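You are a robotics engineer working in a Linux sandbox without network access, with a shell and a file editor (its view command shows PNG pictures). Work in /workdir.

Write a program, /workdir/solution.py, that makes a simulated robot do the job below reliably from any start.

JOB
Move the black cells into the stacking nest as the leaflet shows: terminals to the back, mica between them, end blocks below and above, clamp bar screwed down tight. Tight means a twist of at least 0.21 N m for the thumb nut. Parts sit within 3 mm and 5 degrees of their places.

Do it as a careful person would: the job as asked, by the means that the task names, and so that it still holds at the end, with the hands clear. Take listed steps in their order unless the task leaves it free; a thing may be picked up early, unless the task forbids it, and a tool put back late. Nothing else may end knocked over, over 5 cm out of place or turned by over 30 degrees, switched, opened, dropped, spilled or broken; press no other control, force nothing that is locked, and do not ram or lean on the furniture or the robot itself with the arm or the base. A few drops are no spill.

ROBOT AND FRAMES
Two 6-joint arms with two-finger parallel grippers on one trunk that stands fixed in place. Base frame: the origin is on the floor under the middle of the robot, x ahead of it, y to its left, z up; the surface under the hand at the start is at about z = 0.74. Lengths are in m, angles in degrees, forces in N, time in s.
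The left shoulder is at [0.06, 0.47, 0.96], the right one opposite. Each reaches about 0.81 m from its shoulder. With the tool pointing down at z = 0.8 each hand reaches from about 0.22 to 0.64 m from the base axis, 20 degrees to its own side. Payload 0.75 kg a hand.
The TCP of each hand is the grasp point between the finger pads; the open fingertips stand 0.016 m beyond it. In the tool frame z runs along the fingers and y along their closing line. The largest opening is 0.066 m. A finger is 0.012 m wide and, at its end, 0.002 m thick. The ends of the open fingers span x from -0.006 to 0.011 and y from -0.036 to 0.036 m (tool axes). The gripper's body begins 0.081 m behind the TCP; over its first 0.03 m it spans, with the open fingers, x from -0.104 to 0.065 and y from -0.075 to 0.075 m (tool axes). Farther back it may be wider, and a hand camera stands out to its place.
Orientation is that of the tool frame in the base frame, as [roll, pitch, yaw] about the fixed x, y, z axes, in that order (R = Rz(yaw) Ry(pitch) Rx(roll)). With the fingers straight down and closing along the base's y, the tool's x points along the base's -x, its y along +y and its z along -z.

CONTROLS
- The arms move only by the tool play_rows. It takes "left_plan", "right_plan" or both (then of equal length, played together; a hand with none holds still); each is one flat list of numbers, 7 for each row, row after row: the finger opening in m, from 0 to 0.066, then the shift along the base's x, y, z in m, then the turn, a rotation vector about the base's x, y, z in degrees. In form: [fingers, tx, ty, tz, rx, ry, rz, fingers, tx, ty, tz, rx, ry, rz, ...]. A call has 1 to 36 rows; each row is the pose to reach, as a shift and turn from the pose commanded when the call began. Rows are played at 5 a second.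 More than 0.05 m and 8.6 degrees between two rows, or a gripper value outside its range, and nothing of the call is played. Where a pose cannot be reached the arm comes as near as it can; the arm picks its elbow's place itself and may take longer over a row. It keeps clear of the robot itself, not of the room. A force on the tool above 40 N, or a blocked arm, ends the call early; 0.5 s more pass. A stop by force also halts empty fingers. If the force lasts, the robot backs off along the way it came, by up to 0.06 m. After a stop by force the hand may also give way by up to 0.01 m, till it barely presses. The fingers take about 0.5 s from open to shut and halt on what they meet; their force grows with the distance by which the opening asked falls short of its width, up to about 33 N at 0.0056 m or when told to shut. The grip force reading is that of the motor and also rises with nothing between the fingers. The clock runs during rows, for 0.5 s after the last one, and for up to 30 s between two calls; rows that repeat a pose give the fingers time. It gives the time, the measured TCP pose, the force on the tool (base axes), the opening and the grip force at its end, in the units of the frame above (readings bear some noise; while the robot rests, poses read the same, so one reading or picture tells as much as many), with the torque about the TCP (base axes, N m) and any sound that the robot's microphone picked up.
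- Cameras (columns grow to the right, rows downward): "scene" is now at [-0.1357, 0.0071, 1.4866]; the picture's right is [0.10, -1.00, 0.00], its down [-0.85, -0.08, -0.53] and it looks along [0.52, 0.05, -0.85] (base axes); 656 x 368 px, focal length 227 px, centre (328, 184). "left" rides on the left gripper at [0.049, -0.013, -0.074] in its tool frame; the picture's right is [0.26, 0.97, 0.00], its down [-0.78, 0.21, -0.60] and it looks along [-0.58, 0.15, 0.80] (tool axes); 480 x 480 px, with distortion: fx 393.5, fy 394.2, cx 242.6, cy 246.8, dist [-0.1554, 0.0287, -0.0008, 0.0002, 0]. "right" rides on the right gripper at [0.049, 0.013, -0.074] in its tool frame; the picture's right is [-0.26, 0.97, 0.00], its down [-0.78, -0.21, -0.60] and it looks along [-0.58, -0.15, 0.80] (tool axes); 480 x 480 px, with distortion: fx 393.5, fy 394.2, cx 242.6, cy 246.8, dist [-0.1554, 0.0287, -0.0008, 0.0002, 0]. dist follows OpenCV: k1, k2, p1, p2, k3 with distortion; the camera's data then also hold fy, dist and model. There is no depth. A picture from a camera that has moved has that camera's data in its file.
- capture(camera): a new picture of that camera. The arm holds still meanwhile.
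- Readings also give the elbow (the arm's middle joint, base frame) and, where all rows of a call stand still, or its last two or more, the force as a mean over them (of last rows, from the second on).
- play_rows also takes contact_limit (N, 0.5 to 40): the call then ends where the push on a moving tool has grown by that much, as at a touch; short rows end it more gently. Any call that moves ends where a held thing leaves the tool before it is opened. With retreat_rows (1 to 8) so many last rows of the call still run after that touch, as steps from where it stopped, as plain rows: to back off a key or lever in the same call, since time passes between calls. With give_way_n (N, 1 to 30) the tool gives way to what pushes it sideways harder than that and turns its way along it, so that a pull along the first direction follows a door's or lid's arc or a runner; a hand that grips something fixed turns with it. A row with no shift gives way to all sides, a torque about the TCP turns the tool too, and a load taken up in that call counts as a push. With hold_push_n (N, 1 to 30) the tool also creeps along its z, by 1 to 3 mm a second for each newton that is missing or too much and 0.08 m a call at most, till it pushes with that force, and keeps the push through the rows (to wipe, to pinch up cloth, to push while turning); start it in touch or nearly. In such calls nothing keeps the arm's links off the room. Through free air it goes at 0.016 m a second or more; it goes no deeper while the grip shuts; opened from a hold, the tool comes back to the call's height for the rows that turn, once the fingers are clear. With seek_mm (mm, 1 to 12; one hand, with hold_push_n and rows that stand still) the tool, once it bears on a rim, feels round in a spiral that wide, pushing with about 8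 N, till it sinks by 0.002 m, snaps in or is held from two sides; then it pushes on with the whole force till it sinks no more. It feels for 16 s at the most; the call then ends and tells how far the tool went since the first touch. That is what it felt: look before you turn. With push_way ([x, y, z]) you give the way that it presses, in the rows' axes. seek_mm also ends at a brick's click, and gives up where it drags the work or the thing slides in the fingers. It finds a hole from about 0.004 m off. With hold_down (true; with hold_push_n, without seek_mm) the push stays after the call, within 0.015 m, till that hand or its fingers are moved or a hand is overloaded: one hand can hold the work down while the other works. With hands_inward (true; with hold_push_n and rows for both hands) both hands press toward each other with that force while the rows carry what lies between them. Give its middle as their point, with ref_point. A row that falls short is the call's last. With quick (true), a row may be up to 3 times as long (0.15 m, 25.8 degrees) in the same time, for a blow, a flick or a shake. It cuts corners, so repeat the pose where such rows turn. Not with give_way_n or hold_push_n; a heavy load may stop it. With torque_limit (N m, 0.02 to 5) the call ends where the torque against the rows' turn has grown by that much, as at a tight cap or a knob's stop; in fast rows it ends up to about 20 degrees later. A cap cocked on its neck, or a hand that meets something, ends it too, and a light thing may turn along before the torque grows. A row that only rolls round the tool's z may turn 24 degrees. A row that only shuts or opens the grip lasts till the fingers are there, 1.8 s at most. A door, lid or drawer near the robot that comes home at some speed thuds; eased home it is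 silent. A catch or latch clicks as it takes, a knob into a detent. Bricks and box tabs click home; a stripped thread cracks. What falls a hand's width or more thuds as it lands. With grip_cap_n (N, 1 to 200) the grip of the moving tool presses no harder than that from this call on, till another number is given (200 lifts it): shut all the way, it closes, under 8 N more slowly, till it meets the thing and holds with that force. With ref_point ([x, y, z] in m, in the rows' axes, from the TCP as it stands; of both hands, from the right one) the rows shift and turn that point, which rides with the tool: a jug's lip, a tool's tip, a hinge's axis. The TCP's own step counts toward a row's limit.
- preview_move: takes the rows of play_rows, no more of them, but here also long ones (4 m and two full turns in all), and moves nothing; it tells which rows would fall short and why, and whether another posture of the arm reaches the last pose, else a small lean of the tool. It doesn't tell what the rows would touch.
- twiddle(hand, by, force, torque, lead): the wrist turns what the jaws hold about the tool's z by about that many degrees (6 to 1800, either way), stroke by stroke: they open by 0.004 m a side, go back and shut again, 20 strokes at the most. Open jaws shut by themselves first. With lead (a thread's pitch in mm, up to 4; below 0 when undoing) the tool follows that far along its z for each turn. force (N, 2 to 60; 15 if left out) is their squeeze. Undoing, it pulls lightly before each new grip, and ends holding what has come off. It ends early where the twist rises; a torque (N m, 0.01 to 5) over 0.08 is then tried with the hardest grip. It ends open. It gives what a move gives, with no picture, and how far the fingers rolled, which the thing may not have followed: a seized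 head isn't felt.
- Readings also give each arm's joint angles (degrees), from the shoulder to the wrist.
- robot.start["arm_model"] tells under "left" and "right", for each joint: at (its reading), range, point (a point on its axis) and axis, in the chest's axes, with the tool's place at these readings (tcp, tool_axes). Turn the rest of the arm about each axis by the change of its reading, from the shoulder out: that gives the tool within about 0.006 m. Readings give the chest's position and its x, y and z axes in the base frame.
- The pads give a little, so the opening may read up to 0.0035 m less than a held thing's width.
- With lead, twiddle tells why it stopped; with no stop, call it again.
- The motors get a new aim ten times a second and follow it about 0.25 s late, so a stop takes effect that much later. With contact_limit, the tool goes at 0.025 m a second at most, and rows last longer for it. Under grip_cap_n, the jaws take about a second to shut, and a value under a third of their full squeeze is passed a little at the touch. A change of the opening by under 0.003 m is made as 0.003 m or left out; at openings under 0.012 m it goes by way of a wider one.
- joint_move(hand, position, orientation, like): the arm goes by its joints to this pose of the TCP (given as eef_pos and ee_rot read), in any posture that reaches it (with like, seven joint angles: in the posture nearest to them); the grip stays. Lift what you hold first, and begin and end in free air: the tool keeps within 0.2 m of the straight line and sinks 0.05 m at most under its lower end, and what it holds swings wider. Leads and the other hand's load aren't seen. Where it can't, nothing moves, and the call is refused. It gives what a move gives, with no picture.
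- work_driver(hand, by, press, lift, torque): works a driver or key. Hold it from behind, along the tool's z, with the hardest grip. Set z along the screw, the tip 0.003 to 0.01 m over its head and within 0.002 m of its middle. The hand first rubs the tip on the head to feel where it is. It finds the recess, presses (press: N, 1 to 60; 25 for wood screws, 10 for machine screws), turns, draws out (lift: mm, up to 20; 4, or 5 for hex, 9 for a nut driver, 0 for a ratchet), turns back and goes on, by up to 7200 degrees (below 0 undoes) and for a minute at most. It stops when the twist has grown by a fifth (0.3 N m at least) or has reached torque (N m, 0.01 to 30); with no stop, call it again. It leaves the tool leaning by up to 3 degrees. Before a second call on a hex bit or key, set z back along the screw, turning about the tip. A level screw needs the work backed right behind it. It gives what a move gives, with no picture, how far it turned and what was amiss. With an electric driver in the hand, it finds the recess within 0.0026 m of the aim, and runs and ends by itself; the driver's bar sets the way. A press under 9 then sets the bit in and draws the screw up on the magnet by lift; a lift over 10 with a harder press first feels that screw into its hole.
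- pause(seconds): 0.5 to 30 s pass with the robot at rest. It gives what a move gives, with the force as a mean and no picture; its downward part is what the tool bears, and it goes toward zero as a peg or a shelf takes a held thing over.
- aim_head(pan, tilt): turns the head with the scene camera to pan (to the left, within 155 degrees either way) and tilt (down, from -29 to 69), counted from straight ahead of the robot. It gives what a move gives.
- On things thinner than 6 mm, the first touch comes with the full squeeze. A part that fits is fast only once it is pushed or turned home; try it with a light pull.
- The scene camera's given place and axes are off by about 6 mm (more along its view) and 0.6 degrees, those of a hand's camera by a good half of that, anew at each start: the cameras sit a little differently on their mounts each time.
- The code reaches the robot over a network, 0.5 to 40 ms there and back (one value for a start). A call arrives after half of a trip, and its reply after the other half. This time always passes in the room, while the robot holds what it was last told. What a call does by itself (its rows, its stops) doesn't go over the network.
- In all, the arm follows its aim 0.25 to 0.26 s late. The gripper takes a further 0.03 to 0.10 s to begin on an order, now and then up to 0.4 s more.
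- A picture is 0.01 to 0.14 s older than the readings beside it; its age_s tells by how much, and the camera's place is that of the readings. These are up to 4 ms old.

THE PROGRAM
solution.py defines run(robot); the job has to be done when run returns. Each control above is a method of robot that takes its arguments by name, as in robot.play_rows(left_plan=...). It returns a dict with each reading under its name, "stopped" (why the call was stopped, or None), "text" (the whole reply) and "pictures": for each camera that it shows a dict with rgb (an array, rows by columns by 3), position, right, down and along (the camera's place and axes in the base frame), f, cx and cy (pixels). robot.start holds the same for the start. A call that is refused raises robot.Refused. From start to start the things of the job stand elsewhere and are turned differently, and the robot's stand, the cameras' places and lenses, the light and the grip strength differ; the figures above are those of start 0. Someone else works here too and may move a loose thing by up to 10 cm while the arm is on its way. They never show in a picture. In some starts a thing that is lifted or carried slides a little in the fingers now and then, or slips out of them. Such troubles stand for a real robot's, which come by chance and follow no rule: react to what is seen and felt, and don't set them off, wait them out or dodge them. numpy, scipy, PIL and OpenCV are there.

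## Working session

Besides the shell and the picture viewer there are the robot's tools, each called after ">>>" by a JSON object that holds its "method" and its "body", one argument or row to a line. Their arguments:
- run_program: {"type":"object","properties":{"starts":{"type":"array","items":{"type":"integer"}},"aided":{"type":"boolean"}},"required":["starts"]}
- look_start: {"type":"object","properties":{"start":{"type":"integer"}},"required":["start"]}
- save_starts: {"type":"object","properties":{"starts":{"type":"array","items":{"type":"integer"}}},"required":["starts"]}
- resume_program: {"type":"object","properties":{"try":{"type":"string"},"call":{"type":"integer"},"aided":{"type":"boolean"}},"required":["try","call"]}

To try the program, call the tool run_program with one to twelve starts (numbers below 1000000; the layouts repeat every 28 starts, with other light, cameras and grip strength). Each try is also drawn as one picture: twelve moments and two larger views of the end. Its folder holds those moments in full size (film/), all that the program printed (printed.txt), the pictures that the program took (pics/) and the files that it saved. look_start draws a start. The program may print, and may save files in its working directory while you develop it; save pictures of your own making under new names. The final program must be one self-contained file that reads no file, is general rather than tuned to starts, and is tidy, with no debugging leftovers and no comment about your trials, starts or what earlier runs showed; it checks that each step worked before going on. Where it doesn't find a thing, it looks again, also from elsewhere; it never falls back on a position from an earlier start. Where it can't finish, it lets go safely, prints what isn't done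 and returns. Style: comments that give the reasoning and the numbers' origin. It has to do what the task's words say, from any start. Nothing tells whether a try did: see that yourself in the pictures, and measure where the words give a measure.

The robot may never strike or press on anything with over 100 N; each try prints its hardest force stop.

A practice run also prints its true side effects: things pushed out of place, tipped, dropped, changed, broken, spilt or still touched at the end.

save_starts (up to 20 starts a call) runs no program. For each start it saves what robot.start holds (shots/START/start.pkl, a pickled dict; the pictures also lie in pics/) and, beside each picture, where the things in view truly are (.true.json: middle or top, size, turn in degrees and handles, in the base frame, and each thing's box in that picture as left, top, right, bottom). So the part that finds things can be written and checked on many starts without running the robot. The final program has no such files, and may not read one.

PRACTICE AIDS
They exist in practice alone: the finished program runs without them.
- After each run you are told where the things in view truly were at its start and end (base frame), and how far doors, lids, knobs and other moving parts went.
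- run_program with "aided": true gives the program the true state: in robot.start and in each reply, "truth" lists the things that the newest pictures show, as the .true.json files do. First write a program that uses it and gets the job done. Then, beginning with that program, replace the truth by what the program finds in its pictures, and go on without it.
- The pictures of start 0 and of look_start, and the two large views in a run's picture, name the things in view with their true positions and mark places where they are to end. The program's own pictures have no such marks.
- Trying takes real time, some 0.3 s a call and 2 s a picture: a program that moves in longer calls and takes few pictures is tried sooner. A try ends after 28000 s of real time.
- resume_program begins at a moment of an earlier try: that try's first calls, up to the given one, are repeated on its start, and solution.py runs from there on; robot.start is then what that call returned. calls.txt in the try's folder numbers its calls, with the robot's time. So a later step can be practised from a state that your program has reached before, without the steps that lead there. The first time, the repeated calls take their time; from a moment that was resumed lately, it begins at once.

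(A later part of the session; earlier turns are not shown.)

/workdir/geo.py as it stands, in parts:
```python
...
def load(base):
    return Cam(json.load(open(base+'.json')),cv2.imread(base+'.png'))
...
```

```bash
cd /workdir && cat src/a_head.py src/f_bench.py src/g_plan.py src/i_screw.py
```

```text
"""Stack six cells with mica and end blocks in the stacking nest and clamp them."""
import itertools

import cv2
import numpy as np
from scipy.linalg import block_diag
from scipy.ndimage import maximum_filter
from scipy.optimize import linprog
from scipy.spatial import ConvexHull
from scipy.spatial.transform import Rotation

# ---------------------------------------------------------------------------
# Poses are 4 x 4 matrices. Lengths are in m, angles in degrees.
# ---------------------------------------------------------------------------
MM = 0.001


def pose(p=(0, 0, 0), R=None):
    T = np.eye(4)
    T[:3, 3] = p
    if R is not None:
        T[:3, :3] = R
    return T


def shift(x=0.0, y=0.0, z=0.0):
    return pose((x, y, z))


def turn(axis, degrees):
    c, s = np.cos(np.radians(degrees)), np.sin(np.radians(degrees))
    i, j = {"x": (1, 2), "y": (2, 0), "z": (0, 1)}[axis]
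    T = np.eye(4)
    T[i, i], T[i, j], T[j, i], T[j, j] = c, -s, s, c
    return T


def inv(T):
    return pose(-T[:3, :3].T @ T[:3, 3], T[:3, :3].T)


def apply(T, points):
    return np.asarray(points, float) @ T[:3, :3].T + T[:3, 3]


def nudged(T, step):
    """T shifted by step[:3] and turned about its own origin by step[3:] (rad, outer axes)."""
    return pose(T[:3, 3] + step[:3], cv2.Rodrigues(np.array(step[3:], float))[0] @ T[:3, :3])


def between(A, B):
    """The step for which nudged(A, step) is B."""
    return np.r_[B[:3, 3] - A[:3, 3], Rotation.from_matrix(B[:3, :3] @ A[:3, :3].T).as_rotvec()]


def about(point, T):
    """The motion T, made about a point in place of the origin."""
    return pose(point) @ T @ pose(-np.asarray(point))


def heading(T):
    return np.degrees(np.arctan2(T[1, 0], T[0, 0]))


def upright(T):
    return pose(T[:3, 3]) @ turn("z", heading(T))


def wrap(degrees, period=360.0):
    return (degrees + period / 2) % period - period / 2


def spread(mm, degrees):
    """Standard deviations of a pose, as a step."""
    return np.r_[np.broadcast_to(mm, 3) * MM, np.radians(np.broadcast_to(degrees, 3))]


def raised(T, height):
    return shift(z=height) @ T


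# ---------------------------------------------------------------------------
# The bench with what is known to lie on it.
# ---------------------------------------------------------------------------
ROUGHLY = spread([6, 6, 1.5], [2, 2, 5])                # how well a part's pose is known from afar
AMPLE = 36 * MM                                         # room on the way: a stretched arm sags by 20 mm as it sets off


class Part:
    def __init__(self, kind, T, sd):
        self.kind, self.size = kind, SIZE[kind]
        self.T, self.sd = T, sd         # in the base frame; while it is held, in the tool's
        self.placed = self.tight = False
        self.taken_at = None            # the tool's pose when it gripped the part
        self.seen, self.share = 0, 0.0  # how it showed in the last picture, see Thing

    @property
    def boxes(self):
        if self.kind == "nut":          # four strips make an octagon
            return Boxes([turn("z", yaw) for yaw in (0, 45, 90, 135)], [self.size * (0.5, 0.2, 0.5)] * 4)
        return Boxes(np.eye(4), self.size / 2)


class Bench:
    def __init__(self, robot):
        self.robot = robot
        self.arms = [Arm(robot, "left"), Arm(robot, "right")]
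        self.T, self.parts, self.backdrop = None, [], Boxes()

    def lying(self):
        return [part for part in self.parts if all(part is not arm.held for arm in self.arms)]

    def loose(self, kind=None):
        return [part for part in self.parts if not part.placed and kind in (None, part.kind)]

    def obstacles(self, *without, fixed=True):
        return sum((part.boxes.at(part.T) for part in self.lying() if part not in without),
                   (FIXTURE_BOXES + self.backdrop).at(self.T) + DECK if fixed and self.T is not None else Boxes())

    def in_the_nest(self, part):
        return (abs(apply(inv(self.T), part.T[:3, 3])[:2]) < (55 * MM, 115 * MM)).all()

    def resting(self, part, T):
        """The pose in which the part would lie at T's place and heading: its middle as low as what is under it allows."""
        T, support = upright(T), self.obstacles(part, fixed=False) + FIXTURE_BOXES.at(self.T)
        grid = np.array([(x, y, 0) for x in np.linspace(-0.5, 0.5, 14) for y in np.linspace(-0.47, 0.47, 25)]) * part.size
        if part.kind == "nut":          # it stands on its boss
            T[2, 3] = np.median(support.top(apply(T, grid / 2))) + part.size[2] / 2
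            return T
        under = support.top(apply(T, grid))
        # The underside is the plane over all these points that is lowest in the middle.
        z, a, b = linprog([1, 0, 0], -np.c_[np.ones(len(grid)), grid[:, :2]], -under, bounds=(None, None)).x
        T[2, 3] = z + part.size[2] / 2 * np.sqrt(1 + a * a + b * b)
        return T @ turn("y", -np.degrees(np.arctan(a))) @ turn("x", np.degrees(np.arctan(b)))

    def room(self, arm, q, obstacles, opening, far=0.03):
        """The least distance of the arm from the obstacles, for rows of angles."""
        tool, link, forearm = arm.links(q)
        fingers, body = finger_boxes(opening), body_boxes(arm.side)
        return np.min([gaps(tool, fingers, obstacles, far) + 3 * MM,        # their boxes are ample
                       gaps(tool, body, obstacles, far), gaps(link, LINK_BOXES, obstacles, far),
                       gaps(forearm, FOREARM_BOXES, obstacles, far),
                       gaps(forward(arm.shoulder, q)[0], fingers + body, DECK, far)], 0)    # the robot goes by its readings

    def ways_to_lie(self, part, T):
        """The poses in which the part may rest about there: near an edge it may have tipped or not."""
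        ways = []
        for x, y in ((0, 0), (7, 0), (-7, 0), (0, 7), (0, -7)):
            way = self.resting(part, shift(x * MM, y * MM) @ T)
            way[:2, 3] = T[:2, 3]
            if all(abs(between(way, other) / spread(3, 3)).max() > 1 for other in ways):
                ways.append(way)
        return ways + [way @ turn("z", 180) for way in ways if part.kind == "cell"]

    def match(self, view, n, guesses, reach, spares=()):
        """Fit the view's thing n from each guess of a pose and spread, and keep the best; spares serve where none fits well."""
        best, most = view.things[n], -np.inf
        for k, (T, sd) in enumerate([*guesses, *spares]):
            if k >= len(guesses) and best.share > 0.72:
                break
            view.things[n] = thing = Thing(best.solids, T, sd, best.rides)
            view.search(reach, (-6, -3, 0, 3, 6), thing)
            view.fit(thing)
            merit = view.merit(thing)
            say('     guess', k, thing.matched, thing.seen, merit, u(between(guesses[0][0], thing.T))) if VERBOSE else 0  # DEV
            if merit > most + (3 + 0.05 * best.seen) * (1 if k < len(guesses) else 2.5):    # earlier guesses are likelier
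                best, most = thing, merit
        view.things[n] = best

    def guesses(self, arm, part, unsure):
        """Likely poses of a part with their spreads, and less likely ones."""
        loosely = spread(5, 6)
        if part is not arm.held:
            likely = [(T, ROUGHLY) for T in self.ways_to_lie(part, part.T)] if unsure else [(part.T, part.sd)]
            return likely, [(part.T, spread(8, 10))]
        # The pads turn a part square and push it to the middle. It slips most easily by turning about the closing line.
        across = part.T[:3, 0] * np.sign(part.T[1, 0])
        square = about(TIP, pose(R=Rotation.align_vectors([(0, 1, 0)], [across])[0].as_matrix())) @ part.T
        square[1, 3] = 0
        likely = ([(square, spread(3, 4)), (part.T, spread(3, 4))] if unsure
                  else [(part.T, spread(0.3, 0.25)), (part.T, spread(2, [1, 3, 1]))])
        slipped = [about(TIP, turn("y", angle)) @ square for angle in (0, 8, -8, 18, -18, 30, -30, 45, -45, 65, -65)]
        slipped[3:3] = [square @ shift(y=y * MM) for y in (12, -12)]
        return likely, [(T, loosely) for T in slipped]

    def look(self, arm, focus=None, unsure=False, calibrate=False):
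        """Take a picture with the arm's camera and correct the poses of the tool and of the parts in view.

        The part in focus is searched for more widely; unsure: it may also lie in another way than was thought."""
        debug_before(self, arm, focus, unsure, calibrate)  # DEV
        picture = Picture(self.robot.capture(camera=arm.name)["pictures"][arm.name])
        arm.read = picture.T @ inv(arm.told_mount)
        arm.q = backward(arm.shoulder, arm.read)[0]
        doubt, slopes = arm.expect()
        parts = self.lying() + [arm.held] * (arm.held is not None)
        fingers = Thing(finger_solids(arm.opening), np.eye(4), spread(3, 0.2) if calibrate else None, True)
        view = View(picture, [Thing(SOLIDS[part.kind], part.T, part.sd, part is arm.held) for part in parts]
                    + [fingers, Thing(BENCH + FIXTURE, self.T)], arm.tool, arm.mount, doubt)
        if np.degrees(np.sqrt(doubt.diagonal()[3:].max())) > 1.5:
            view.search(70, (-8, -4, 0, 4, 8), width=5)
        view.search(21, (-2, 0, 2))
        if calibrate:
            view.search(33, thing=fingers)
        if focus:
            likely, spares = self.guesses(arm, focus, unsure)
            self.match(view, parts.index(focus), likely, 45 if unsure else 24, spares)
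        view.fit()
        if calibrate:                   # the fingers are where the tool is: what differs is the camera's place
            view.mount, view.tool, fingers.T = inv(fingers.T) @ arm.mount, view.tool @ fingers.T, np.eye(4)
            arm.mount = view.mount
        arm.learn(view, slopes)
        for part, thing in zip(parts, view.things):
            part.seen, part.share = thing.seen, thing.share
            near = np.linalg.norm(view.relative(thing)[:3, 3]) < 0.42      # from farther off a fit is no better than ROUGHLY
            if thing.share > (0.45 if part is focus else 0.6) and (near or part is focus):
                part.T, part.sd = thing.T, np.maximum(thing.sd_left, spread(1, 0.7))
        debug_view(self, arm, view, focus and view.things[parts.index(focus)])  # DEV
        return view

    def travel(self, arm, goal, opening=None):
        """Go to a true pose: straight up as far as needed, across by the joints, straight down."""
        obstacles, start = self.obstacles(), arm.tool
        wide = max(arm.opening, opening or 0)

        def room(q):
            held = gaps(arm.links(q)[0], arm.held.boxes.at(arm.held.T), obstacles, AMPLE) if arm.held else 1.0
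            return np.minimum(self.room(arm, q, obstacles, wide, AMPLE), held)

        ends = room(np.vstack([arm.q, arm.angles(goal)]))
        for height in min(start[2, 3], goal[2, 3]) + np.arange(0, 0.36, 0.02):
            a, b = (raised(T, max(0, height - T[2, 3])) for T in (start, goal))
            up = arm.line(a, start, 14)
            down = np.vstack([arm.line(b, goal, 14)[::-1], arm.angles(goal)])
            count = int(abs(down[0] - up[-1]).max() / 1.5) + 2
            across = np.linspace(up[-1], down[0], count)
            # Near its ends the way may be as tight as the ends are; farther off it needs ample room.
            tcp = arm.links(across)[0][:, :3, 3]
            need = np.minimum(AMPLE, np.minimum(ends[0] + 0.6 * np.linalg.norm(tcp - start[:3, 3], axis=1),
                                                ends[1] + 0.5 * np.linalg.norm(tcp - goal[:3, 3], axis=1)))
            if ((room(across) >= need - MM).all() and room(up).min() >= min(ends[0], 4 * MM) - 2 * MM
                    and room(down).min() >= min(ends[1], 4 * MM) - 2 * MM):
                stopped = arm.follow(np.vstack([up, across, down]), opening)
                if stopped:
                    raise Trouble(f"the {arm.name} arm was stopped on its way: {stopped}")
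                return
        raise Trouble(f"no free way for the {arm.name} arm")

    def rise(self, arm, height):
        """Go up, and a little aside where that gives more room: a hand that rubs on a guide jams if it is pulled straight up."""
        obstacles, best = self.obstacles(), (-np.inf, None)
        for x, y in itertools.product((0, -5 * MM, 5 * MM), repeat=2):
            aside = shift(x, y, min(height, 20 * MM)) @ arm.tool
            path = np.vstack([arm.line(aside), arm.line(raised(aside, max(height - 20 * MM, 0)), aside)])
            room = np.minimum(self.room(arm, path, obstacles, arm.opening), 9 * MM)
            if arm.held:
                room = np.minimum(room, gaps(arm.links(path)[0], arm.held.boxes.at(arm.held.T), obstacles) + 8 * MM)
            best = max(best, (room.mean() - 0.2 * np.hypot(x, y), path), key=lambda pair: pair[0])
        return arm.follow(best[1], pace=0.5, free=False)

    def park(self, arm):
        """Fold the arm at its own side, out of the other's way and of the head camera's view."""
        if not arm.parked:
            self.travel(arm, arm.links(np.array([5 * arm.side, -5, 105, 0, 80, 0]))[0][0])
            arm.parked = True

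    def go_and_see(self, arm, point, focus=None, calibrate=False):
        """Look at a point, clear of the fingers, from as upright a pose as the arm reaches. Returns the view, or None."""
        away = np.degrees(np.arctan2(*(point - arm.shoulder)[1::-1]))
        for lean, distance in itertools.product(range(-10, 56, 5), (0.32, 0.38)):
            R = (turn("z", away) @ turn("y", 180 - lean))[:3, :3]
            T = pose(point - R @ (arm.mount[:3, 3] + distance * np.array([-0.38, 0, 0.92])), R)
            q = arm.angles(T)
            if ((q > LOWEST + 20) & (q < HIGHEST - 10)).all() and self.room(arm, q, self.obstacles(), 0.066)[0] > 25 * MM:
                self.use(arm)
                self.travel(arm, T, 0.066)
                return self.look(arm, focus, focus is not None, calibrate)
        return None

    def use(self, arm):
        """Make way for this arm."""
        for other in self.arms:
            if other is not arm:
                self.park(other)


# ---------------------------------------------------------------------------
# Planning: which arm takes which part how, and whether it has to lay it down on
# the way, for the other arm or for a better grip. Each choice has a cost; one
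# more lift costs LIFT, and what can't be done costs infinitely much.
# ---------------------------------------------------------------------------
LIFT = 1.2
HOVER = 30 * MM                         # the hand comes straight down from this far above
TURNS = {"cell": [0], "mica": [0, 180], "block": [0, 180], "bar": [0, 180], "nut": range(0, 360, 15)}
LEANS = range(-57, 58, 3)
FALL = 56 * MM                          # the most that a slab is left to slide down between the guides
# A slab's greatest tilt about its long axis, at the guides' rim and low down. A thick slab gets
# wider as it tilts: a block then catches on the rim, and a cell wedges from 9 degrees on.
< truncated lines 298-340 >
...(-1, 4, 9)]).T


def strain(bench, arm, T, obstacles, opening):
    """The cost of tool poses: it rises as the elbow gets straight or the room gets tight."""
    q = arm.angles(T)
    cost = np.full(len(q), np.inf)
    some = np.flatnonzero(((q > LOWEST + SPARE) & (q < HIGHEST - SPARE)).all(1))
    for chunk in np.array_split(some, len(some) // 1000 + 1):
        if len(chunk):
            room = bench.room(arm, q[chunk], obstacles, opening, far=10 * MM)
            short = np.maximum([(10 * MM - room) / (7 * MM), (32 - q[chunk, 2]) / 15, (q[chunk, 1] - 73) / 8], 0)
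            cost[chunk] = np.where(room > 2.5 * MM, (short ** 2).sum(0), np.inf)
    return cost


def reach_for(bench, arm, part, T, grips):
    """The costs of holding a part that lies at T by these grips, and the tool's poses.

    Where the finger ends would meet what is under them, the tool stays that much higher."""
    tools, cost = T @ grips, np.full(len(grips), np.inf)
    some = np.flatnonzero(arm.angles(tools)[:, 2] > LOWEST[2])
    if not len(some):
        return cost, tools
    obstacles, opening = bench.obstacles(part), jaws_for(part.kind)
    ends = (tools[some] @ np.c_[tip_corners(opening + 3 * MM), tip_corners(part.size[0])])[:, :3].transpose(0, 2, 1)
    lift = np.maximum((obstacles.widened(3 * MM).top(ends) - ends[..., 2]).max(1), 0)
    tools[some, 2, 3] += lift
    # How far the higher finger reaches down the part's side.
    heights = (inv(T) @ tools[some] @ tip_corners(part.size[0]))[:, 2].reshape(-1, 2, 3)
    bite = part.size[2] / 2 - (0.75 * heights.min(2) + 0.25 * heights.max(2)).max(1)
    some, bite = some[bite > 1.5 * MM], bite[bite > 1.5 * MM]
    enough = min(8 * MM, part.size[2] + 2 * MM)
    cost[some] = 3 * np.maximum(1 - bite / enough, 0) ** 2 + np.maximum(
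        *(strain(bench, arm, raised(tools[some], h), obstacles, opening) for h in (0, HOVER)))
    return cost, tools


class Plan:
    """The ways by which a part gets to its seat, the pose in which it is to end."""

    def __init__(self, bench, kind, seat):
        self.bench, self.kind, self.seat = bench, kind, seat
        self.grips, self.effort = grips_for(kind)
        self.direct, self.spot_costs = {}, {}
        for arm in bench.arms:
            # A grip comes out some millimetres and degrees off, so its neighbours' costs count too.
            cost = self.to_seat(arm, self.grips)[0]
            worst = maximum_filter(cost.reshape(2, len(LEANS), -1), (1, 3, 3)).ravel()
            self.direct[arm] = 0.5 * cost + 0.5 * np.minimum(worst, cost + 2 * LIFT)

    def to_seat(self, arm, grips):
        """For each grip: the cost of lowering the part to its seat, its angles on the way, and the height where it is let go.

        Where the arm doesn't reach all the way down, a slab goes between the guides at a slant, which leans the hand
        toward its shoulder: tilted, or sloping along its length. It slides down the last bit."""
        best, angles, falls = np.full(len(grips), np.inf), np.zeros((len(grips), 5)), np.zeros(len(grips))
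        slopes, shares = ((0, 8, 16), (0, 0.5, 1)) if len(grips) > 1 else (range(-8, 17, 4), (0, 0.25, 0.5, 0.75, 1))
        slants = [(-share * MOST_TILT[self.kind][0], -arm.side * high, -share * MOST_TILT[self.kind][1], -arm.side * low)
                  for share in shares for low, high in itertools.combinations_with_replacement(slopes, 2) if self.kind in STACK]
        for group in ([(0, 0, 0, 0)], slants):
            ways = np.array([(*slant, yaw) for slant in group for yaw in TURNS[self.kind]], float).reshape(-1, 5)
            n, way = np.divmod(np.arange(len(grips) * len(ways)), max(len(ways), 1))
            cost, fall = self.lowering(arm, grips[n], ways[way], best[n])
            for k in np.argsort(cost)[:np.isfinite(cost).sum()][::-1]:
                best[n[k]], angles[n[k]], falls[n[k]] = cost[k], ways[way[k]], fall[k]
        return best, angles, falls

    def over_seat(self, angles, height):
        """The part's poses at a height over its seat, for rows of tilt and slope at the rim, the same low down, and yaw."""
        angles = np.atleast_2d(angles)
        share = np.clip(1 + (self.seat[2, 3] + height - BENCH_Z - GUIDE_TOP) / (55 * MM), 0, 1)
        tilt, slope = (share * angles[:, :2] + (1 - share) * angles[:, 2:4]).T
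        # The lower end of a sloping slab comes in first; it keeps farther from its guides, as it is out of the camera's sight.
        return self.seat @ poses(np.outer(share * slope, (0, 0.15 * MM, 0)) + (0, 0, height),
                                 turns("x", slope) @ turns("y", tilt) @ turns("z", angles[:, 4]))

    def lowering(self, arm, grips, angles, bound):
        """The cost, where it is under the bound, and the part's last height, for rows of a grip and the part's angles."""
        size, slab = SIZE[self.kind], self.kind in STACK
        obstacles, opening = self.bench.obstacles(*self.bench.loose()), size[0] + 10 * MM
        # Where the camera looks flatter than 30 degrees, the part hides the nest from it.
        sight = (self.over_seat(angles, 1.0) @ grips @ arm.mount)[:, 2, 2]
        awkward = (np.clip((np.degrees(np.arccos(-sight)) - 60) / 14, 0, 1.4) ** 2
                   + abs(angles[:, :4]) @ (0.03, 0.02, 0.03 + 8 * size[2], 0.04) + 0.3 * angles[:, :4].any(1))
        best, worst, falls = np.full(len(grips), np.inf), np.zeros(len(grips)), np.zeros(len(grips))
        some, most = np.flatnonzero(awkward < bound), FALL * slab
        entry = self.bench.T[2, 3] + (GUIDE_TOP if slab else STUD_TOP) + size[2] / 2 + 10 * MM - self.seat[2, 3]
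        for height in np.r_[np.arange(entry, most + 5 * MM, -12 * MM), np.arange(most, -MM, -4 * MM)] + MM:
            if not len(some):
                break
            T = self.over_seat(angles[some], height)
            ends = inv(self.seat) @ T @ grips[some] @ tip_corners(size[0])
            lift, squeeze = np.zeros((2, len(some)))
            if slab:                    # corners and finger ends stay above the layer beneath, the fingers between the guides
                lowest = np.minimum(height - abs(T[:, 2, :3]) @ size / 2, ends[:, 2].min(1))
                lift, room = np.maximum(MM - size[2] / 2 - lowest, 0), GUIDE_Y - abs(ends[:, 1]).max(1)
                squeeze = np.where(room > 4 * MM, np.maximum((12 * MM - room) / (6 * MM), 0) ** 2, np.inf)
            T[:, 2, 3] += lift
            # A hand that rubs on a guide is worse than some more millimetres of sliding.
            worst[some] = np.maximum(worst[some], 2.5 * strain(self.bench, arm, T @ grips[some], obstacles, opening) + squeeze)
            fall = (height + lift - MM) / (25 * MM)
            cost = worst[some] + awkward[some] + fall + fall ** 2
            better = (cost < np.minimum(best, bound)[some]) & (height < most + 2 * MM)
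            best[some[better]], falls[some[better]] = cost[better], (height + lift)[better]
            some = some[(worst[some] + awkward[some] < np.minimum(best, bound)[some]) & (lift < MM / 10)]
        return best, falls

    def spots(self, part):
        """Free places to lay the part down, and the costs from there on."""
        if part not in self.spot_costs:
            places = [(-110, y, 0) for y in (-50, 0, 40)] + [(-185, y, 0) for y in range(-120, 301, 30)]
            if self.kind != "nut":
                places += [(x, y, 16) for x, y in POCKETS] + [(x, y, 10) for x in range(-140, 61, 40) for y in (-195, -210, -385)]
            places = [(self.bench.T @ shift(*np.array(place) * MM), None) for place in places]
            if self.kind in STACK:      # the clamp bar lies where both hands reach; it makes a stand, though a narrow one
                places += [(upright(bar.T) @ shift(0, y * MM, bar.size[2] / 2), bar) for y in (-80, -40, 0, 36)
                           for bar in self.bench.loose("bar") if bar.T[2, 2] > 0.999 and bar.T[2, 3] < BENCH_Z + 10 * MM]
            self.spot_costs[part] = []
            for T, stand in places:
                T = raised(T, part.size[2] / 2)
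                if gaps(T, part.boxes, self.bench.obstacles(part, stand, fixed=False))[0] < (22 if self.kind == "nut" else 7) * MM:
                    continue
                for yaw in (0, 180) if self.kind == "cell" else (0,):
                    costs = [np.inf]
                    for arm, direct in self.direct.items():
                        some = np.flatnonzero(np.isfinite(direct))
                        some = some[np.argsort(direct[some] + self.effort[some])[:300]]
                        if len(some):
                            there = reach_for(self.bench, arm, part, T @ turn("z", yaw), self.grips[some])[0]
                            costs.append((there + direct[some] + self.effort[some]).min())
                    if np.isfinite(min(costs)):
                        cost = LIFT + min(costs) + (stand is not None)
                        self.spot_costs[part] += [(cost, T @ turn("z", yaw + t)) for t in TURNS[self.kind]]
            self.spot_costs[part].sort(key=lambda spot: spot[0])
        return self.spot_costs[part]

    def to_spot(self, arm, part, grips):
        """For each grip: the cost of the way through the best place to lay the part down, and the tool's pose there."""
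        best, tools = np.full(len(grips), np.inf), np.tile(np.eye(4), (len(grips), 1, 1))
        for onward, T in self.spots(part):
            some = np.flatnonzero(best > onward + 0.3)
            if len(some):
                cost, there = reach_for(self.bench, arm, part, T, grips[some])
                better = cost + onward < best[some]
                best[some[better]], tools[some[better]] = cost[better] + onward, there[better]
        return best, tools

    def choose(self, parts, arms, near=None):
        """The cheapest way to begin: (cost, part, arm, grip).

        Detours and awkward grips are only looked at where nothing cheaper is left. near: the tool's pose, if it is there already."""
        best = (np.inf, None, None, None)
        for least, awkward, detour in ((0, False, False), (LIFT + 0.3, False, True), (LIFT + 1.5, True, True)):
            for part, arm in itertools.product(parts, arms):
                if best[0] < least:
                    return best
                grips, effort = grips_for(self.kind, True) if awkward else (self.grips, self.effort)
                cost, tools = reach_for(self.bench, arm, part, part.T, grips)
                cost += effort
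                if near is not None:
                    cost += 2 * np.linalg.norm(tools[:, :3, :3] - near[:3, :3], axis=(1, 2))
                if detour:
                    cost[np.argsort(cost)[200:]] = np.inf
                    some = np.flatnonzero(np.isfinite(cost))
                    if len(some):
                        held = grips[some] if self.kind == "nut" else squared(grips[some])
                        cost[some] += np.minimum(self.to_spot(arm, part, held)[0], self.to_seat(arm, held)[0])
                else:
                    cost += self.direct[arm]
                if cost.min() < best[0]:
                    best = (cost.min(), part, arm, grips[cost.argmin()])
        return best


# ---------------------------------------------------------------------------
# Screwing a nut down: stroke by stroke, the hand turning about the stud.
# ---------------------------------------------------------------------------
NUT_SET, NUT_HOME = 174.5 * MM, 166 * MM                # height of a nut's middle on the stud's end, and on the bar
PITCH = 1.25 * MM                       # M8
TIGHT = 0.21                            # N m
STROKE_STEP = 6                         # degrees between the poses of a stroke
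NUT_JAWS = 44 * MM


def stroke_for(bench, nut):
    """The arm and its grips along the longest clockwise stroke, of half a turn at most, that it can make with ease."""
    best = (-np.inf, None, None)
    for arm, lean in itertools.product(bench.arms, range(-45, 46, 3)):
        grips = make_grips("nut", [0], [lean], [0], skews=range(540, 0, -STROKE_STEP))[0]
        tools = pose(nut.T[:3, 3]) @ grips
        cost = np.maximum(*(strain(bench, arm, raised(tools, h), bench.obstacles(nut), NUT_JAWS) for h in (0, 15 * MM)))
        for count in range(7, 32, 4):
            worst = np.lib.stride_tricks.sliding_window_view(cost, count).max(1)
            merit, first = np.log(count) - worst.min() - 0.01 * abs(lean), worst.argmin()
            if merit > best[0]:
                best = (merit, arm, grips[first:first + count])
    if best[1] is None:
        raise Trouble("a nut on its stud is out of reach")
    return best[1:]


def screw_down(bench, nut):
    """Turn a nut that sits on its stud down on the bar, and tighten it."""
    arm, grips = stroke_for(bench, nut)
    stroke = STROKE_STEP * (len(grips) - 1)

    def tools(some, height=0.0):
        return raised(pose(nut.T[:3, 3]) @ grips[some], height)

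    def look():
        nut.sd = spread([1, 1, 2], 1)
        bench.look(arm, nut)
        say('nut', rel(bench, nut.T), nut.share)  # DEV
        if nut.share < 0.45:
            nut.placed = False
            raise Trouble("a nut isn't on its stud")

    bench.use(arm)
    for height in (25 * MM, 15 * MM):
        come_over(bench, arm, tools(0, height), NUT_JAWS)
        look()
    seated = False
    for n in range(int(1.5 * (NUT_SET - NUT_HOME) / PITCH * 360 / stroke) + 4):
        check(arm.settle(tools(0), spread([1.2, 1.2, 2.2], 2), pace=0.5), "reaching for a nut")
        arm.fingers(0.0, 3)
        # The hand bears down by a millimetre, so that the thread takes.
        path = arm.angles(tools(slice(1, None), min(arm.tool[2, 3] - tools(0)[2, 3], 2 * MM) - MM))
        if seated:
            # The pads slip round the nut at about 0.45 N m, so turning on can't strip the thread.
            twists = []
            for q in path[:5]:
                check(arm.follow(q[None], pace=0.3, free=False), "tightening a nut")
                twists.append(arm.reply[arm.name + "_torque"][2])
            say('twists', twists)  # DEV
            nut.tight = sorted(twists)[-2] > TIGHT + 0.08       # the reading is good to about 0.08 N m
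            stopped = None
        else:
            stopped = arm.follow(path, free=False, torque_limit=0.35)
            say('stroke', n, force(arm), u(between(tools(-1), arm.tool)))  # DEV
        arm.fingers(NUT_JAWS, 2)
        if nut.tight:
            break
        reached = np.linalg.norm(arm.angles(tools(slice(None))) - arm.q, axis=1).argmin()
        nut.T = raised(nut.T, -PITCH * STROKE_STEP * reached / 360)
        check(arm.follow(arm.angles(tools(slice(reached, None, -1), MM))), "going back round a nut")
        if stopped or n % 4 == 0:
            look()
        seated = stopped and nut.T[2, 3] < BENCH_Z + (NUT_HOME + NUT_SET) / 2     # higher up it would be cocked
    check(bench.rise(arm, 20 * MM), "leaving a nut")
    look()
    if not nut.tight:
        raise Trouble("a nut doesn't get tight")
```

```bash
cd /workdir && sed -n 55,100p runs/029_start45/printed.txt | cut -c1-220; cat debug.py
```

```text
      candidate block [-163. -216.] 10 0.84
        fit 48 54 [-157.6, -215.6, 16.3, -0.1, 0.3, 10.1]
      candidate block [ 101. -204.] 175 0.78
        fit 34 43 [101.1, -206.9, 16.2, 0.3, -0.1, 175.8]
      candidate bar [-145.   -6.] 0 0.78
        fit 69 78 [-134.7, -5.8, 6.2, -0.4, 0.1, 3.3]
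      candidate nut [-184.  177.] 0 0.96
        fit 17 17 [-179.2, 180.4, 9.0, -0.0, -0.0, -0.0]
      candidate nut [ 44. 435.] 0 0.25
        fit 6 11 [39.6, 429.3, 18.2, 0.0, -0.0, 0.0]
  look0 c6 scene fix 301/342 d=[ 0.8 -0.5 -3.3  0.  -0.1 -0. ]
  look1 c8 right fix 321/384 d=[ 9.3 -0.7  0.7 -0.6  1.3 -2.2]
  look2 c11 left fix 300/334 d=[ 8.8 10.4  2.3  0.9  3.2  1.9]
  look3 c13 left fix 72/91 d=[-1.1 -0.4 -1.4 -0.   0.  -0. ] | 146/164 d=[ 1.1 -3.8 -0.1  0.2  1.9  2.5]
  look4 c16 right fix 102/107 d=[-0.6  0.1 -1.4 -0.  -0.1 -0.1] | 103/103 d=[ 7.8 -0.7 -0.5  0.   1.2  0.9]
  look5 c19 left fix 324/338 d=[-0.5 -1.3  2.6  0.3  0.3  0.3]
      candidate nut [104. -66.] 0 0.54
        fit 11 13 [110.5, -75.3, 9.2, -0.0, -0.1, -0.0]
  look6 c22 right fix 260/294 d=[ 0.1  0.9  0.2 -0.1  0.3  0.1] | 22/25 d=[-0.2 -0.9  0.1 -0.  -0.1 -0. ]
    missing []
CHECKPOINT 0 call 22 t=56.1,60.7 cpu=14
  look7 c24 right fix 70/72 d=[0.  0.9 0.1 0.2 0.1 0. ] | 64/78 d=[-0.5  0.7  0.  -0.5  0.6  1. ]
    take nut right lean45.0 tilt0.0 yaw156.0 x0.0 al-0.0 d0.0 off [ 1.2  3.6 29.6  0.4  0.8  1.1]
  look8 c27 right fix 73/77 d=[-0.1  0.4 -0.2  0.1  0.4 -0. ] | 59/80 d=[-0.5 -0.5  0.2  0.3 -0.   0.1]
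    take nut right lean45.0 tilt0.0 yaw156.0 x-0.0 al0.0 d0.0 off [ 0.7  1.2 19.1  0.1  0.6  0.2]
    at grip [ 1.8  1.   5.3  0.  -0.2 -0. ] touch False F[0.0, -0.1, -1.8] T[0.04, -0.09, -0.07] 
Trouble: the fingers didn't get down beside the nut
      head cell [-97.0, 379.8, 23.3, 0.5, 0.2, -0.2] 96 101
      head cell [-97.0, 206.9, 22.8, 0.1, -0.4, 0.1] 93 95
      head cell [82.7, 207.4, 23.9, -0.3, 1.3, -0.0] 72 85
      head cell [-7.4, 380.6, 23.6, 0.6, 1.4, 0.0] 86 95
      head cell [-7.8, 207.0, 22.8, -0.2, -1.9, -179.7] 77 90
      head cell [82.5, 380.5, 22.9, -0.2, -1.9, -179.8] 58 66
      head mica [-52.2, -210.4, 11.0, -0.2, 0.9, 4.6] 51 51
      head mica [37.4, -379.7, 11.9, -0.0, 1.6, 1.6] 47 48
      head mica [-54.0, -389.6, 11.5, -0.1, 1.7, 0.5] 52 52
      head mica [-140.5, -385.1, 11.0, 0.0, 1.2, 1.0] 60 63
      head mica [30.4, -210.2, 11.5, -0.2, 1.9, -0.5] 50 50
      head block [-154.5, -216.9, 16.8, -1.1, 0.4, 9.6] 53 53
      head block [108.1, -208.5, 14.5, -0.8, -3.0, 178.5] 41 44
      head bar [-129.8, -6.3, 6.1, 0.5, 0.1, 3.6] 62 74
      head nut [-177.5, 176.2, 9.0, -0.0, -0.0, -0.0] 18 19
      head nut [109.3, -76.0, 9.2, -0.2, 0.5, 1.0] 4 6
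  look9 c34 scene fix 317/359 d=[ 6.3  0.  -6.9 -0.2 -0.1  0.1]
  look10 c36 left fix 71/90 d=[ 0.7  0.4 -1.7  0.1 -0.1 -0.1] | 149/169 d=[ 0.1  0.1 -0.   0.3  1.5 -0. ]
  look11 c38 left fix 91/112 d=[ 0.9 -0.1 -3.1  0.1 -0.1  0.3] | 121/123 d=[-0.  -0.1 -0.5  0.3  1.6  0.6]


# ---- development aids (not part of the final program) ----
import pickle, time, os
np.set_printoptions(linewidth=200, suppress=True, precision=1)
LOG, SHOTS, RESUME, VERBOSE = [], [], None, False
def STOP(B): return max(a.reply['t'] for a in B.arms) > 2600
KIND = {'black cell': 'cell', 'mica strip': 'mica', 'end block': 'block', 'clamp bar': 'bar', 'thumb nut': 'nut'}
def truthpose(t):
    T = pose(t['centre']) @ turn('z', t['yaw'] + 90)
    if t['name'] == 'black cell': T = T @ shift(x=-0.002)
    if t['name'] == 'mica strip': T[2, 3] += 0.0005
    return T
def overlay(v, sc=1.0, gamma=0.7):
    im = (255 * (np.clip(v.picture.rgb[:, :, ::-1], 0, 255) / 255) ** gamma).astype(np.uint8)
    im = cv2.resize(im, None, fx=sc, fy=sc, interpolation=cv2.INTER_CUBIC)
    m = v.outlines(step=5.0)
    if len(m['uv']):
        tg, sure = v.find_edges(m, 3); ok = (np.linalg.norm(tg - m['uv'], axis=1) < 1.5) & (sure > 0.15)
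        for p, o in zip((m['uv'] + .5) * sc - .5, ok): cv2.circle(im, (int(p[0] * 16), int(p[1] * 16)), 14, (255, 0, 0) if o else (255, 0, 255), -1, cv2.LINE_AA, 4)
    return np.ascontiguousarray(im[::-1, ::-1]) if v.picture.size[0] == v.picture.size[1] else im
def u(step): return step / spread(1, 1)
def rel(B, T): return u(between(np.eye(4), inv(B.T) @ T))[:3].tolist().__class__(np.r_[(inv(B.T) @ T)[:3, 3] * 1000, Rotation.from_matrix((inv(B.T) @ T)[:3, :3]).as_euler('xyz', degrees=True)].round(1).tolist())
def describe(T, tool):
    G = inv(T) @ tool; a = Rotation.from_matrix(G[:3, :3] @ np.array([[0, 1, 0], [1, 0, 0], [0, 0, -1.]])).as_euler('xyz', degrees=True); tip = apply(G, TIP) * 1000
    return f'lean{-a[0]:.1f} tilt{a[1]:.1f} yaw{a[2]:.1f} x{tip[0]:.1f} al{tip[1]:.1f} d{tip[2]:.1f}'
def force(arm): return f"F{arm.reply[arm.name + '_contact_force']} T{arm.reply[arm.name + '_torque']} {arm.reply['stopped'] or ''}"
def say(*a): print('   ', *a, flush=True)
def debug_view(bench, arm, view, f):
    n = len(SHOTS); SHOTS.append(dict(arm=arm and arm.name, tool=view.tool, expected=view.expected, mount=view.mount, doubt=view.doubt, calls=getattr(bench.robot, 'calls', 0),
                                      things=[(t.T, t.expected, t.sd, t.rides, t.seen, t.matched) for t in view.things]))
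    fx = view.things[-1]
    print(f"  look{n} c{getattr(bench.robot, 'calls', 0)} {arm.name if arm else 'scene'} fix {fx.matched}/{fx.seen} d={u(between(view.expected, view.tool))}", *([f"| {f.matched}/{f.seen} d={u(between(f.expected, f.T))}"] if f else []))
    if os.getcwd() == '/workdir': return
    im = overlay(view); cv2.putText(im, str(n), (5, 25), 0, 0.8, (0, 0, 255), 2)
    cv2.imwrite(f'v{n:03d}.jpg', im, [cv2.IMWRITE_JPEG_QUALITY, 85])
def dump():
    pickle.dump((LOG, SHOTS, BEFORE), open('log.pkl', 'wb'))
class Counting:
    def __init__(s, robot): s.robot, s.calls, s.start, s.Refused = robot, 0, robot.start, robot.Refused; s.truth = []
    def __getattr__(s, name):
        if name.startswith('__'): raise AttributeError(name)
        def call(**kw):
            s.calls += 1; r = getattr(s.robot, name)(**kw); s.last = r
            if name == 'capture' and 'truth' in r:
                TT = r['truth']; TT = TT['things'] if isinstance(TT, dict) else TT
                s.truth = [t for t in s.truth if t['centre'] not in [o['centre'] for o in TT]] + TT
            if 'sound' in r or 'heard' in r: print('  SOUND', r.get('sound'), r.get('heard'))
            return r
        return call
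def state(B):
    strip = lambda o: {k: v for k, v in vars(o).items() if k not in ('robot', 'reply', 'held')}
    return pickle.dumps(dict(T=B.T, back=(B.backdrop.T, B.backdrop.half), calls=B.robot.calls, arms=[strip(a) for a in B.arms], held=[B.parts.index(a.held) if a.held else None for a in B.arms], parts=[vars(p) for p in B.parts]))
BEFORE = []
def debug_before(B, arm, focus, unsure, calibrate): BEFORE.append((len(SHOTS), state(B), B.arms.index(arm), focus and B.parts.index(focus), unsure, calibrate))
def checkpoint(B, tag):
    c = B.robot.calls
    open(f'ck{c}.pkl', 'wb').write(state(B)); dump()
    print(f'CHECKPOINT {tag} call {c} t={B.arms[0].reply.get("t")},{B.arms[1].reply.get("t")} cpu={time.process_time():.0f}', flush=True)
def restore(robot, path):
    d = pickle.loads(open(path, 'rb').read() if isinstance(path, str) else path); B = Bench.__new__(Bench); B.robot = robot; B.T = d['T']; B.backdrop = Boxes(*d['back']); robot.calls = d['calls']; robot.last = robot.start
    B.parts, B.arms = [], []
    for v in d['parts']: p = Part.__new__(Part); vars(p).update(v); B.parts.append(p)
    for v, h in zip(d['arms'], d['held']):
        a = Arm.__new__(Arm); vars(a).update(v); a.robot = robot; a.held = None if h is None else B.parts[h]; B.arms.append(a)
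        if a.name + '_eef_pos' in robot.start: a.note(robot.start)
    return B
def setup(robot):
    B = Bench(robot); TT = robot.start['truth']; TT = TT['things'] if isinstance(TT, dict) else TT
    c = np.array([t['centre'] for t in TT if t['name'] == 'black cell']).mean(0)
    B.T = shift(round(c[0] + 0.007, 2), round(c[1] - 0.2935, 2), 0.74)
    B.parts = [Part(KIND[t['name']], truthpose(t), ROUGHLY) for t in TT]
    for p, t in zip(B.parts, TT):
        if t['tilt'] > 1: p.T = B.resting(p, p.T)
    return B
```

```bash
cd /workdir && cat lg.py; python3 lg.py runs/029_start45 60 100 2>&1 | head -40
```

```text
import pickle,sys,numpy as np
np.set_printoptions(linewidth=220,suppress=True,precision=1)
L=pickle.load(open(f'runs/{sys.argv[1]}/log.pkl','rb'))[0]
t0,t1=float(sys.argv[2]),float(sys.argv[3])
for e in L:
    if t0<=e['t']<=t1: print(e['t'],e['arm'][0],'start',e['start'],'goal',e['goal'],'q',e['q'],e['force'],(e['stopped'] or '')[:40])
Traceback (most recent call last):
  File "/workdir/lg.py", line 3, in <module>
    L=pickle.load(open(f'runs/{sys.argv[1]}/log.pkl','rb'))[0]
                  ~~~~^^^^^^^^^^^^^^^^^^^^^^^^^^^^^^^^^^^^
FileNotFoundError: [Errno 2] No such file or directory: 'runs/runs/029_start45/log.pkl'
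```

```bash
cd /workdir && sed -n 12,60p src/g_plan.py; cat ex30.py; cat st1.py
```

```text
FALL = 56 * MM                          # the most that a slab is left to slide down between the guides
# A slab's greatest tilt about its long axis, at the guides' rim and low down. A thick slab gets
# wider as it tilts: a block then catches on the rim, and a cell wedges from 9 degrees on.
MOST_TILT = {"cell": (4, 6), "block": (4, 10), "mica": (14, 14)}
DEPTH = {"cell": -4 * MM, "block": -4 * MM, "mica": -4 * MM, "bar": -2 * MM, "nut": 0.0}   # of the finger ends


def jaws_for(kind):
    """The opening that passes a part's sides; a cell's terminals stand out by 4 mm."""
    return min(0.066, SIZE[kind][0] + 16 * MM)


def make_grips(kind, yaws, leans, alongs, tilts=(0,), skews=(0,), rises=(0,)):
    """Poses of the tool in a part's frame, and their costs.

    A lean about the closing line keeps the pads flat on the part's sides; tilt and skew don't."""
    yaw, lean, along, tilt, skew, rise = np.array(list(itertools.product(yaws, leans, alongs, tilts, skews, rises)), float).T
    down = np.array([[0, 1, 0], [1, 0, 0], [0, 0, -1.0]])
    R = turns("z", skew) @ turns("y", tilt) @ turns("z", yaw) @ turns("x", -lean) @ down
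    depth = DEPTH[kind] + rise * MM - SIZE[kind][0] / 2 * np.tan(np.radians(abs(tilt)))
    weight = 0.1 if kind == "mica" else 0.6             # a heavy part held off its middle may swing down
    cost = weight * (along / 50) ** 2 + 0.3 * (lean / 45) ** 2 + 0.3 * abs(tilt) + 0.15 * abs(skew) * (kind != "nut")
    across = 2 * MM * (abs(along) > 15) * (kind == "cell")     # over a terminal a cell's middle is that much farther back
    return poses(np.c_[across, along * MM, depth] - R @ TIP, R), cost


def squared(grips):
    """The grips that come out of these when the pads have turned the part square to them."""
    R = grips[:, :3, :3]
    axis = np.cross(R[:, :, 1], np.c_[np.sign(R[:, 0, 1]), np.zeros((len(R), 2))])
    R = Rotation.from_rotvec(axis / np.sinc(np.arcsin(np.linalg.norm(axis, axis=1)) / np.pi)[:, None]).as_matrix() @ R
    return poses(grips[:, :3, 3] + (grips[:, :3, :3] - R) @ TIP, R)


def grips_for(kind, awkward=False):
    if kind == "nut":
        if awkward:
            return make_grips(kind, (0, 180), LEANS, [0], (-8, -4, 0, 4, 8), range(0, 180, 4), (0, 3.5))
        return make_grips(kind, (0, 180), LEANS, [0], [0], range(0, 180, 6))
    if awkward:
        return make_grips(kind, (0, 180), range(-60, 61, 5), range(-60, 61, 15), range(-20, 21, 5), np.linspace(-27, 27, 9))
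    return make_grips(kind, (0, 180), LEANS, range(-60, 61, 6))


def tip_corners(opening):
    return np.array([(x * MM, s * opening / 2, TIP[2], 1) for s in (-1, 1) for x in (-1, 4, 9)]).T


def strain(bench, arm, T, obstacles, opening):
_n=[0]
def STOP(B):
    _n[0]+=1
    if _n[0]==3: raise Trouble('test')
    return _n[0]>=5
import sys,re,glob
for f in sorted(sum([glob.glob(f'/workdir/runs/{a}*/printed.txt') for a in sys.argv[1:]],[])):
    print('==',f.split('/')[-2]); cur=None; out=[]
    for i,l in enumerate(open(f)):
        l=l.strip()
        if l.startswith('take '): w=l.split(); kind,arm=w[1],w[2]
        if l.startswith('opening'): cur=dict(i=i+1,kind=kind,arm=arm,held=None,seat=None,ev=''); out.append(cur)
        if cur is None: continue
        if l.startswith('held') and cur['held'] is None: cur['held']=' '.join(l.split()[1:7])
        if l.startswith('to seat') and cur['seat'] is None:
            v=re.findall(r'-?\d+\.?\d*|inf',l); cur["seat"]=" ".join(l.split()[2:])
        if l.startswith('caught'): cur['ev']+='c'
        if 'passed its limit' in l: cur['ev']+='F'
        if l.startswith('release'): cur['ev']+=' OK'
        if l.startswith('lay '): cur['ev']+=' lay'
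        if l.startswith('Trouble'): cur['ev']+=' T:'+l[9:40]; cur=None
    for c in out: print(c['i'],c['kind'],c['arm'][0],c['held'],'|',c['seat'],'|',c['ev'])
```

```bash
cd /workdir && python3 lg.py 029_start45 60 100 2>&1 | head -40; python3 - <<'E'
import pickle,numpy as np
np.set_printoptions(linewidth=220,suppress=True,precision=2)
L=pickle.load(open('runs/029_start45/log.pkl','rb'))[0]
for e in L:
    if 65<=e['t']<=80: print(e['t'],'goal',e['goal'],'aim',e['aim'],'q',e['q'],e['way'])
E
```

```text
60.7 r start [ -4.9  -5.3 105.4  -0.   79.6   0.2] goal [33.7 47.1 36.3 -0.3 85.4 -2.5] q [34.  46.9 36.4 -0.6 85.3 -2.6] [-5.5, -4.1, -3.0] 
66.3 r start [34.1 46.9 36.4 -0.7 85.3 -2.5] goal [ 26.8  74.8  36.   43.9  39.1 -69.1] q [ 26.5  74.8  36.   43.7  39.2 -69.3] [-5.0, -3.6, 1.8] 
67.6 r start [ 26.6  74.5  36.7  43.9  38.8 -69.5] goal [ 26.7  76.8  33.6  42.9  40.7 -68.7] q [ 26.7  76.2  34.8  43.1  40.1 -69.3] [-6.4, -4.6, 1.9] 
68.5 r start [ 26.7  76.2  34.8  43.1  40.1 -69.3] goal [ 26.7  76.8  33.6  42.9  40.7 -68.7] q [ 26.7  77.   33.2  42.9  41.2 -68.7] [-7.2, -3.4, 2.5] 
70.4 r start [ 26.7  76.8  33.6  43.1  41.  -68.9] goal [ 26.7  78.7  33.7  45.   39.  -71.5] q [ 26.7  79.1  32.4  44.5  39.4 -70.9] [-6.4, -3.4, 2.7] 
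71.3 r start [ 26.7  79.1  32.4  44.5  39.4 -70.9] goal [ 26.7  78.7  33.7  45.   39.  -71.5] q [ 26.7  78.8  34.2  45.6  38.3 -72.3] [4.6, 2.1, -2.9] 
72.3 r start [ 26.7  78.8  34.2  45.6  38.3 -72.3] goal [ 26.7  78.7  33.7  45.   39.  -71.5] q [ 26.7  78.6  32.9  44.2  39.5 -70.6] [0.0, -0.1, -1.8] 
75.5 r start [ 26.7  78.5  32.6  44.3  39.7 -70.5] goal [ 26.   74.7  32.4  41.5  43.1 -67.1] q [ 26.2  74.9  32.4  41.5  43.3 -67.2] [1.5, 1.8, -2.1] 
82.3 r start [ 26.2  74.9  32.4  41.5  43.3 -67.2] goal [ -5.  -5. 105.  -0.  80.  -0.] q [ -5.   -5.4 105.2   0.   80.1  -0. ] [3.3, -0.2, 0.0] 
85.9 l start [  4.5  -5.1 105.1   0.1  80.   -0.5] goal [-7.9 43.7 46.1  1.2 91.7  3.1] q [-7.8 43.6 46.2  1.1 91.8  3.3] [-6.1, 0.8, -1.0] 
88.8 l start [-7.8 43.4 46.5  1.  91.6  3.2] goal [-11.6  15.3  88.1   1.3  83.3   3.4] q [-11.8  15.3  88.    1.4  83.4   3.2] [4.8, -1.1, 0.9] 
91.7 l start [-11.8  15.3  88.    1.4  83.4   3.1] goal [-34.2  28.8  68.8   1.1  89.1   2.5] q [-34.   28.5  69.    1.   88.8   2.5] [-3.2, 2.7, -1.0] 
95.7 l start [-34.1  28.4  69.2   0.9  88.7   2.5] goal [  5.  -5. 105.  -0.  80.  -0.] q [  5.   -5.1 105.    0.1  80.    0.1] [2.2, 0.2, 1.2] 
66.3 goal [ 26.83  74.79  35.99  43.88  39.13 -69.07] aim [ 26.66  74.35  35.06  44.04  38.97 -69.27] q [ 26.54  74.79  36.01  43.66  39.23 -69.27] [0 1 0 1 0 0]
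67.6 goal [ 26.74  76.75  33.59  42.92  40.69 -68.65] aim [ 26.8   76.31  32.64  42.84  40.98 -68.58] q [ 26.67  76.18  34.78  43.06  40.06 -69.27] [1 1 0 0 1 1]
68.5 goal [ 26.74  76.75  33.59  42.92  40.69 -68.65] aim [ 26.85  76.71  31.97  42.84  41.41 -68.15] q [ 26.69  77.02  33.15  42.93  41.21 -68.66] [ 1  1  0 -1  1  1]
70.4 goal [ 26.67  78.73  33.69  44.99  38.98 -71.5 ] aim [ 26.71  78.47  31.97  45.29  38.76 -71.58] q [ 26.73  79.11  32.37  44.5   39.36 -70.87] [ 0  1 -1  1  0  0]
71.3 goal [ 26.67  78.73  33.69  44.99  38.98 -71.5 ] aim [ 26.67  76.24  33.68  45.63  38.49 -72.02] q [ 26.68  78.76  34.15  45.59  38.34 -72.33] [0 0 1 1 0 0]
72.3 goal [ 26.67  78.73  33.69  44.99  38.98 -71.5 ] aim [ 26.67  76.24  32.4   44.83  39.32 -71.08] q [ 26.7   78.62  32.87  44.24  39.5  -70.57] [-1 -1  0  0  1  1]
75.5 goal [ 26.04  74.7   32.35  41.49  43.11 -67.08] aim [ 26.02  72.19  32.04  41.76  43.17 -67.21] q [ 26.19  74.85  32.42  41.46  43.26 -67.23] [0 0 1 0 1 1]
```

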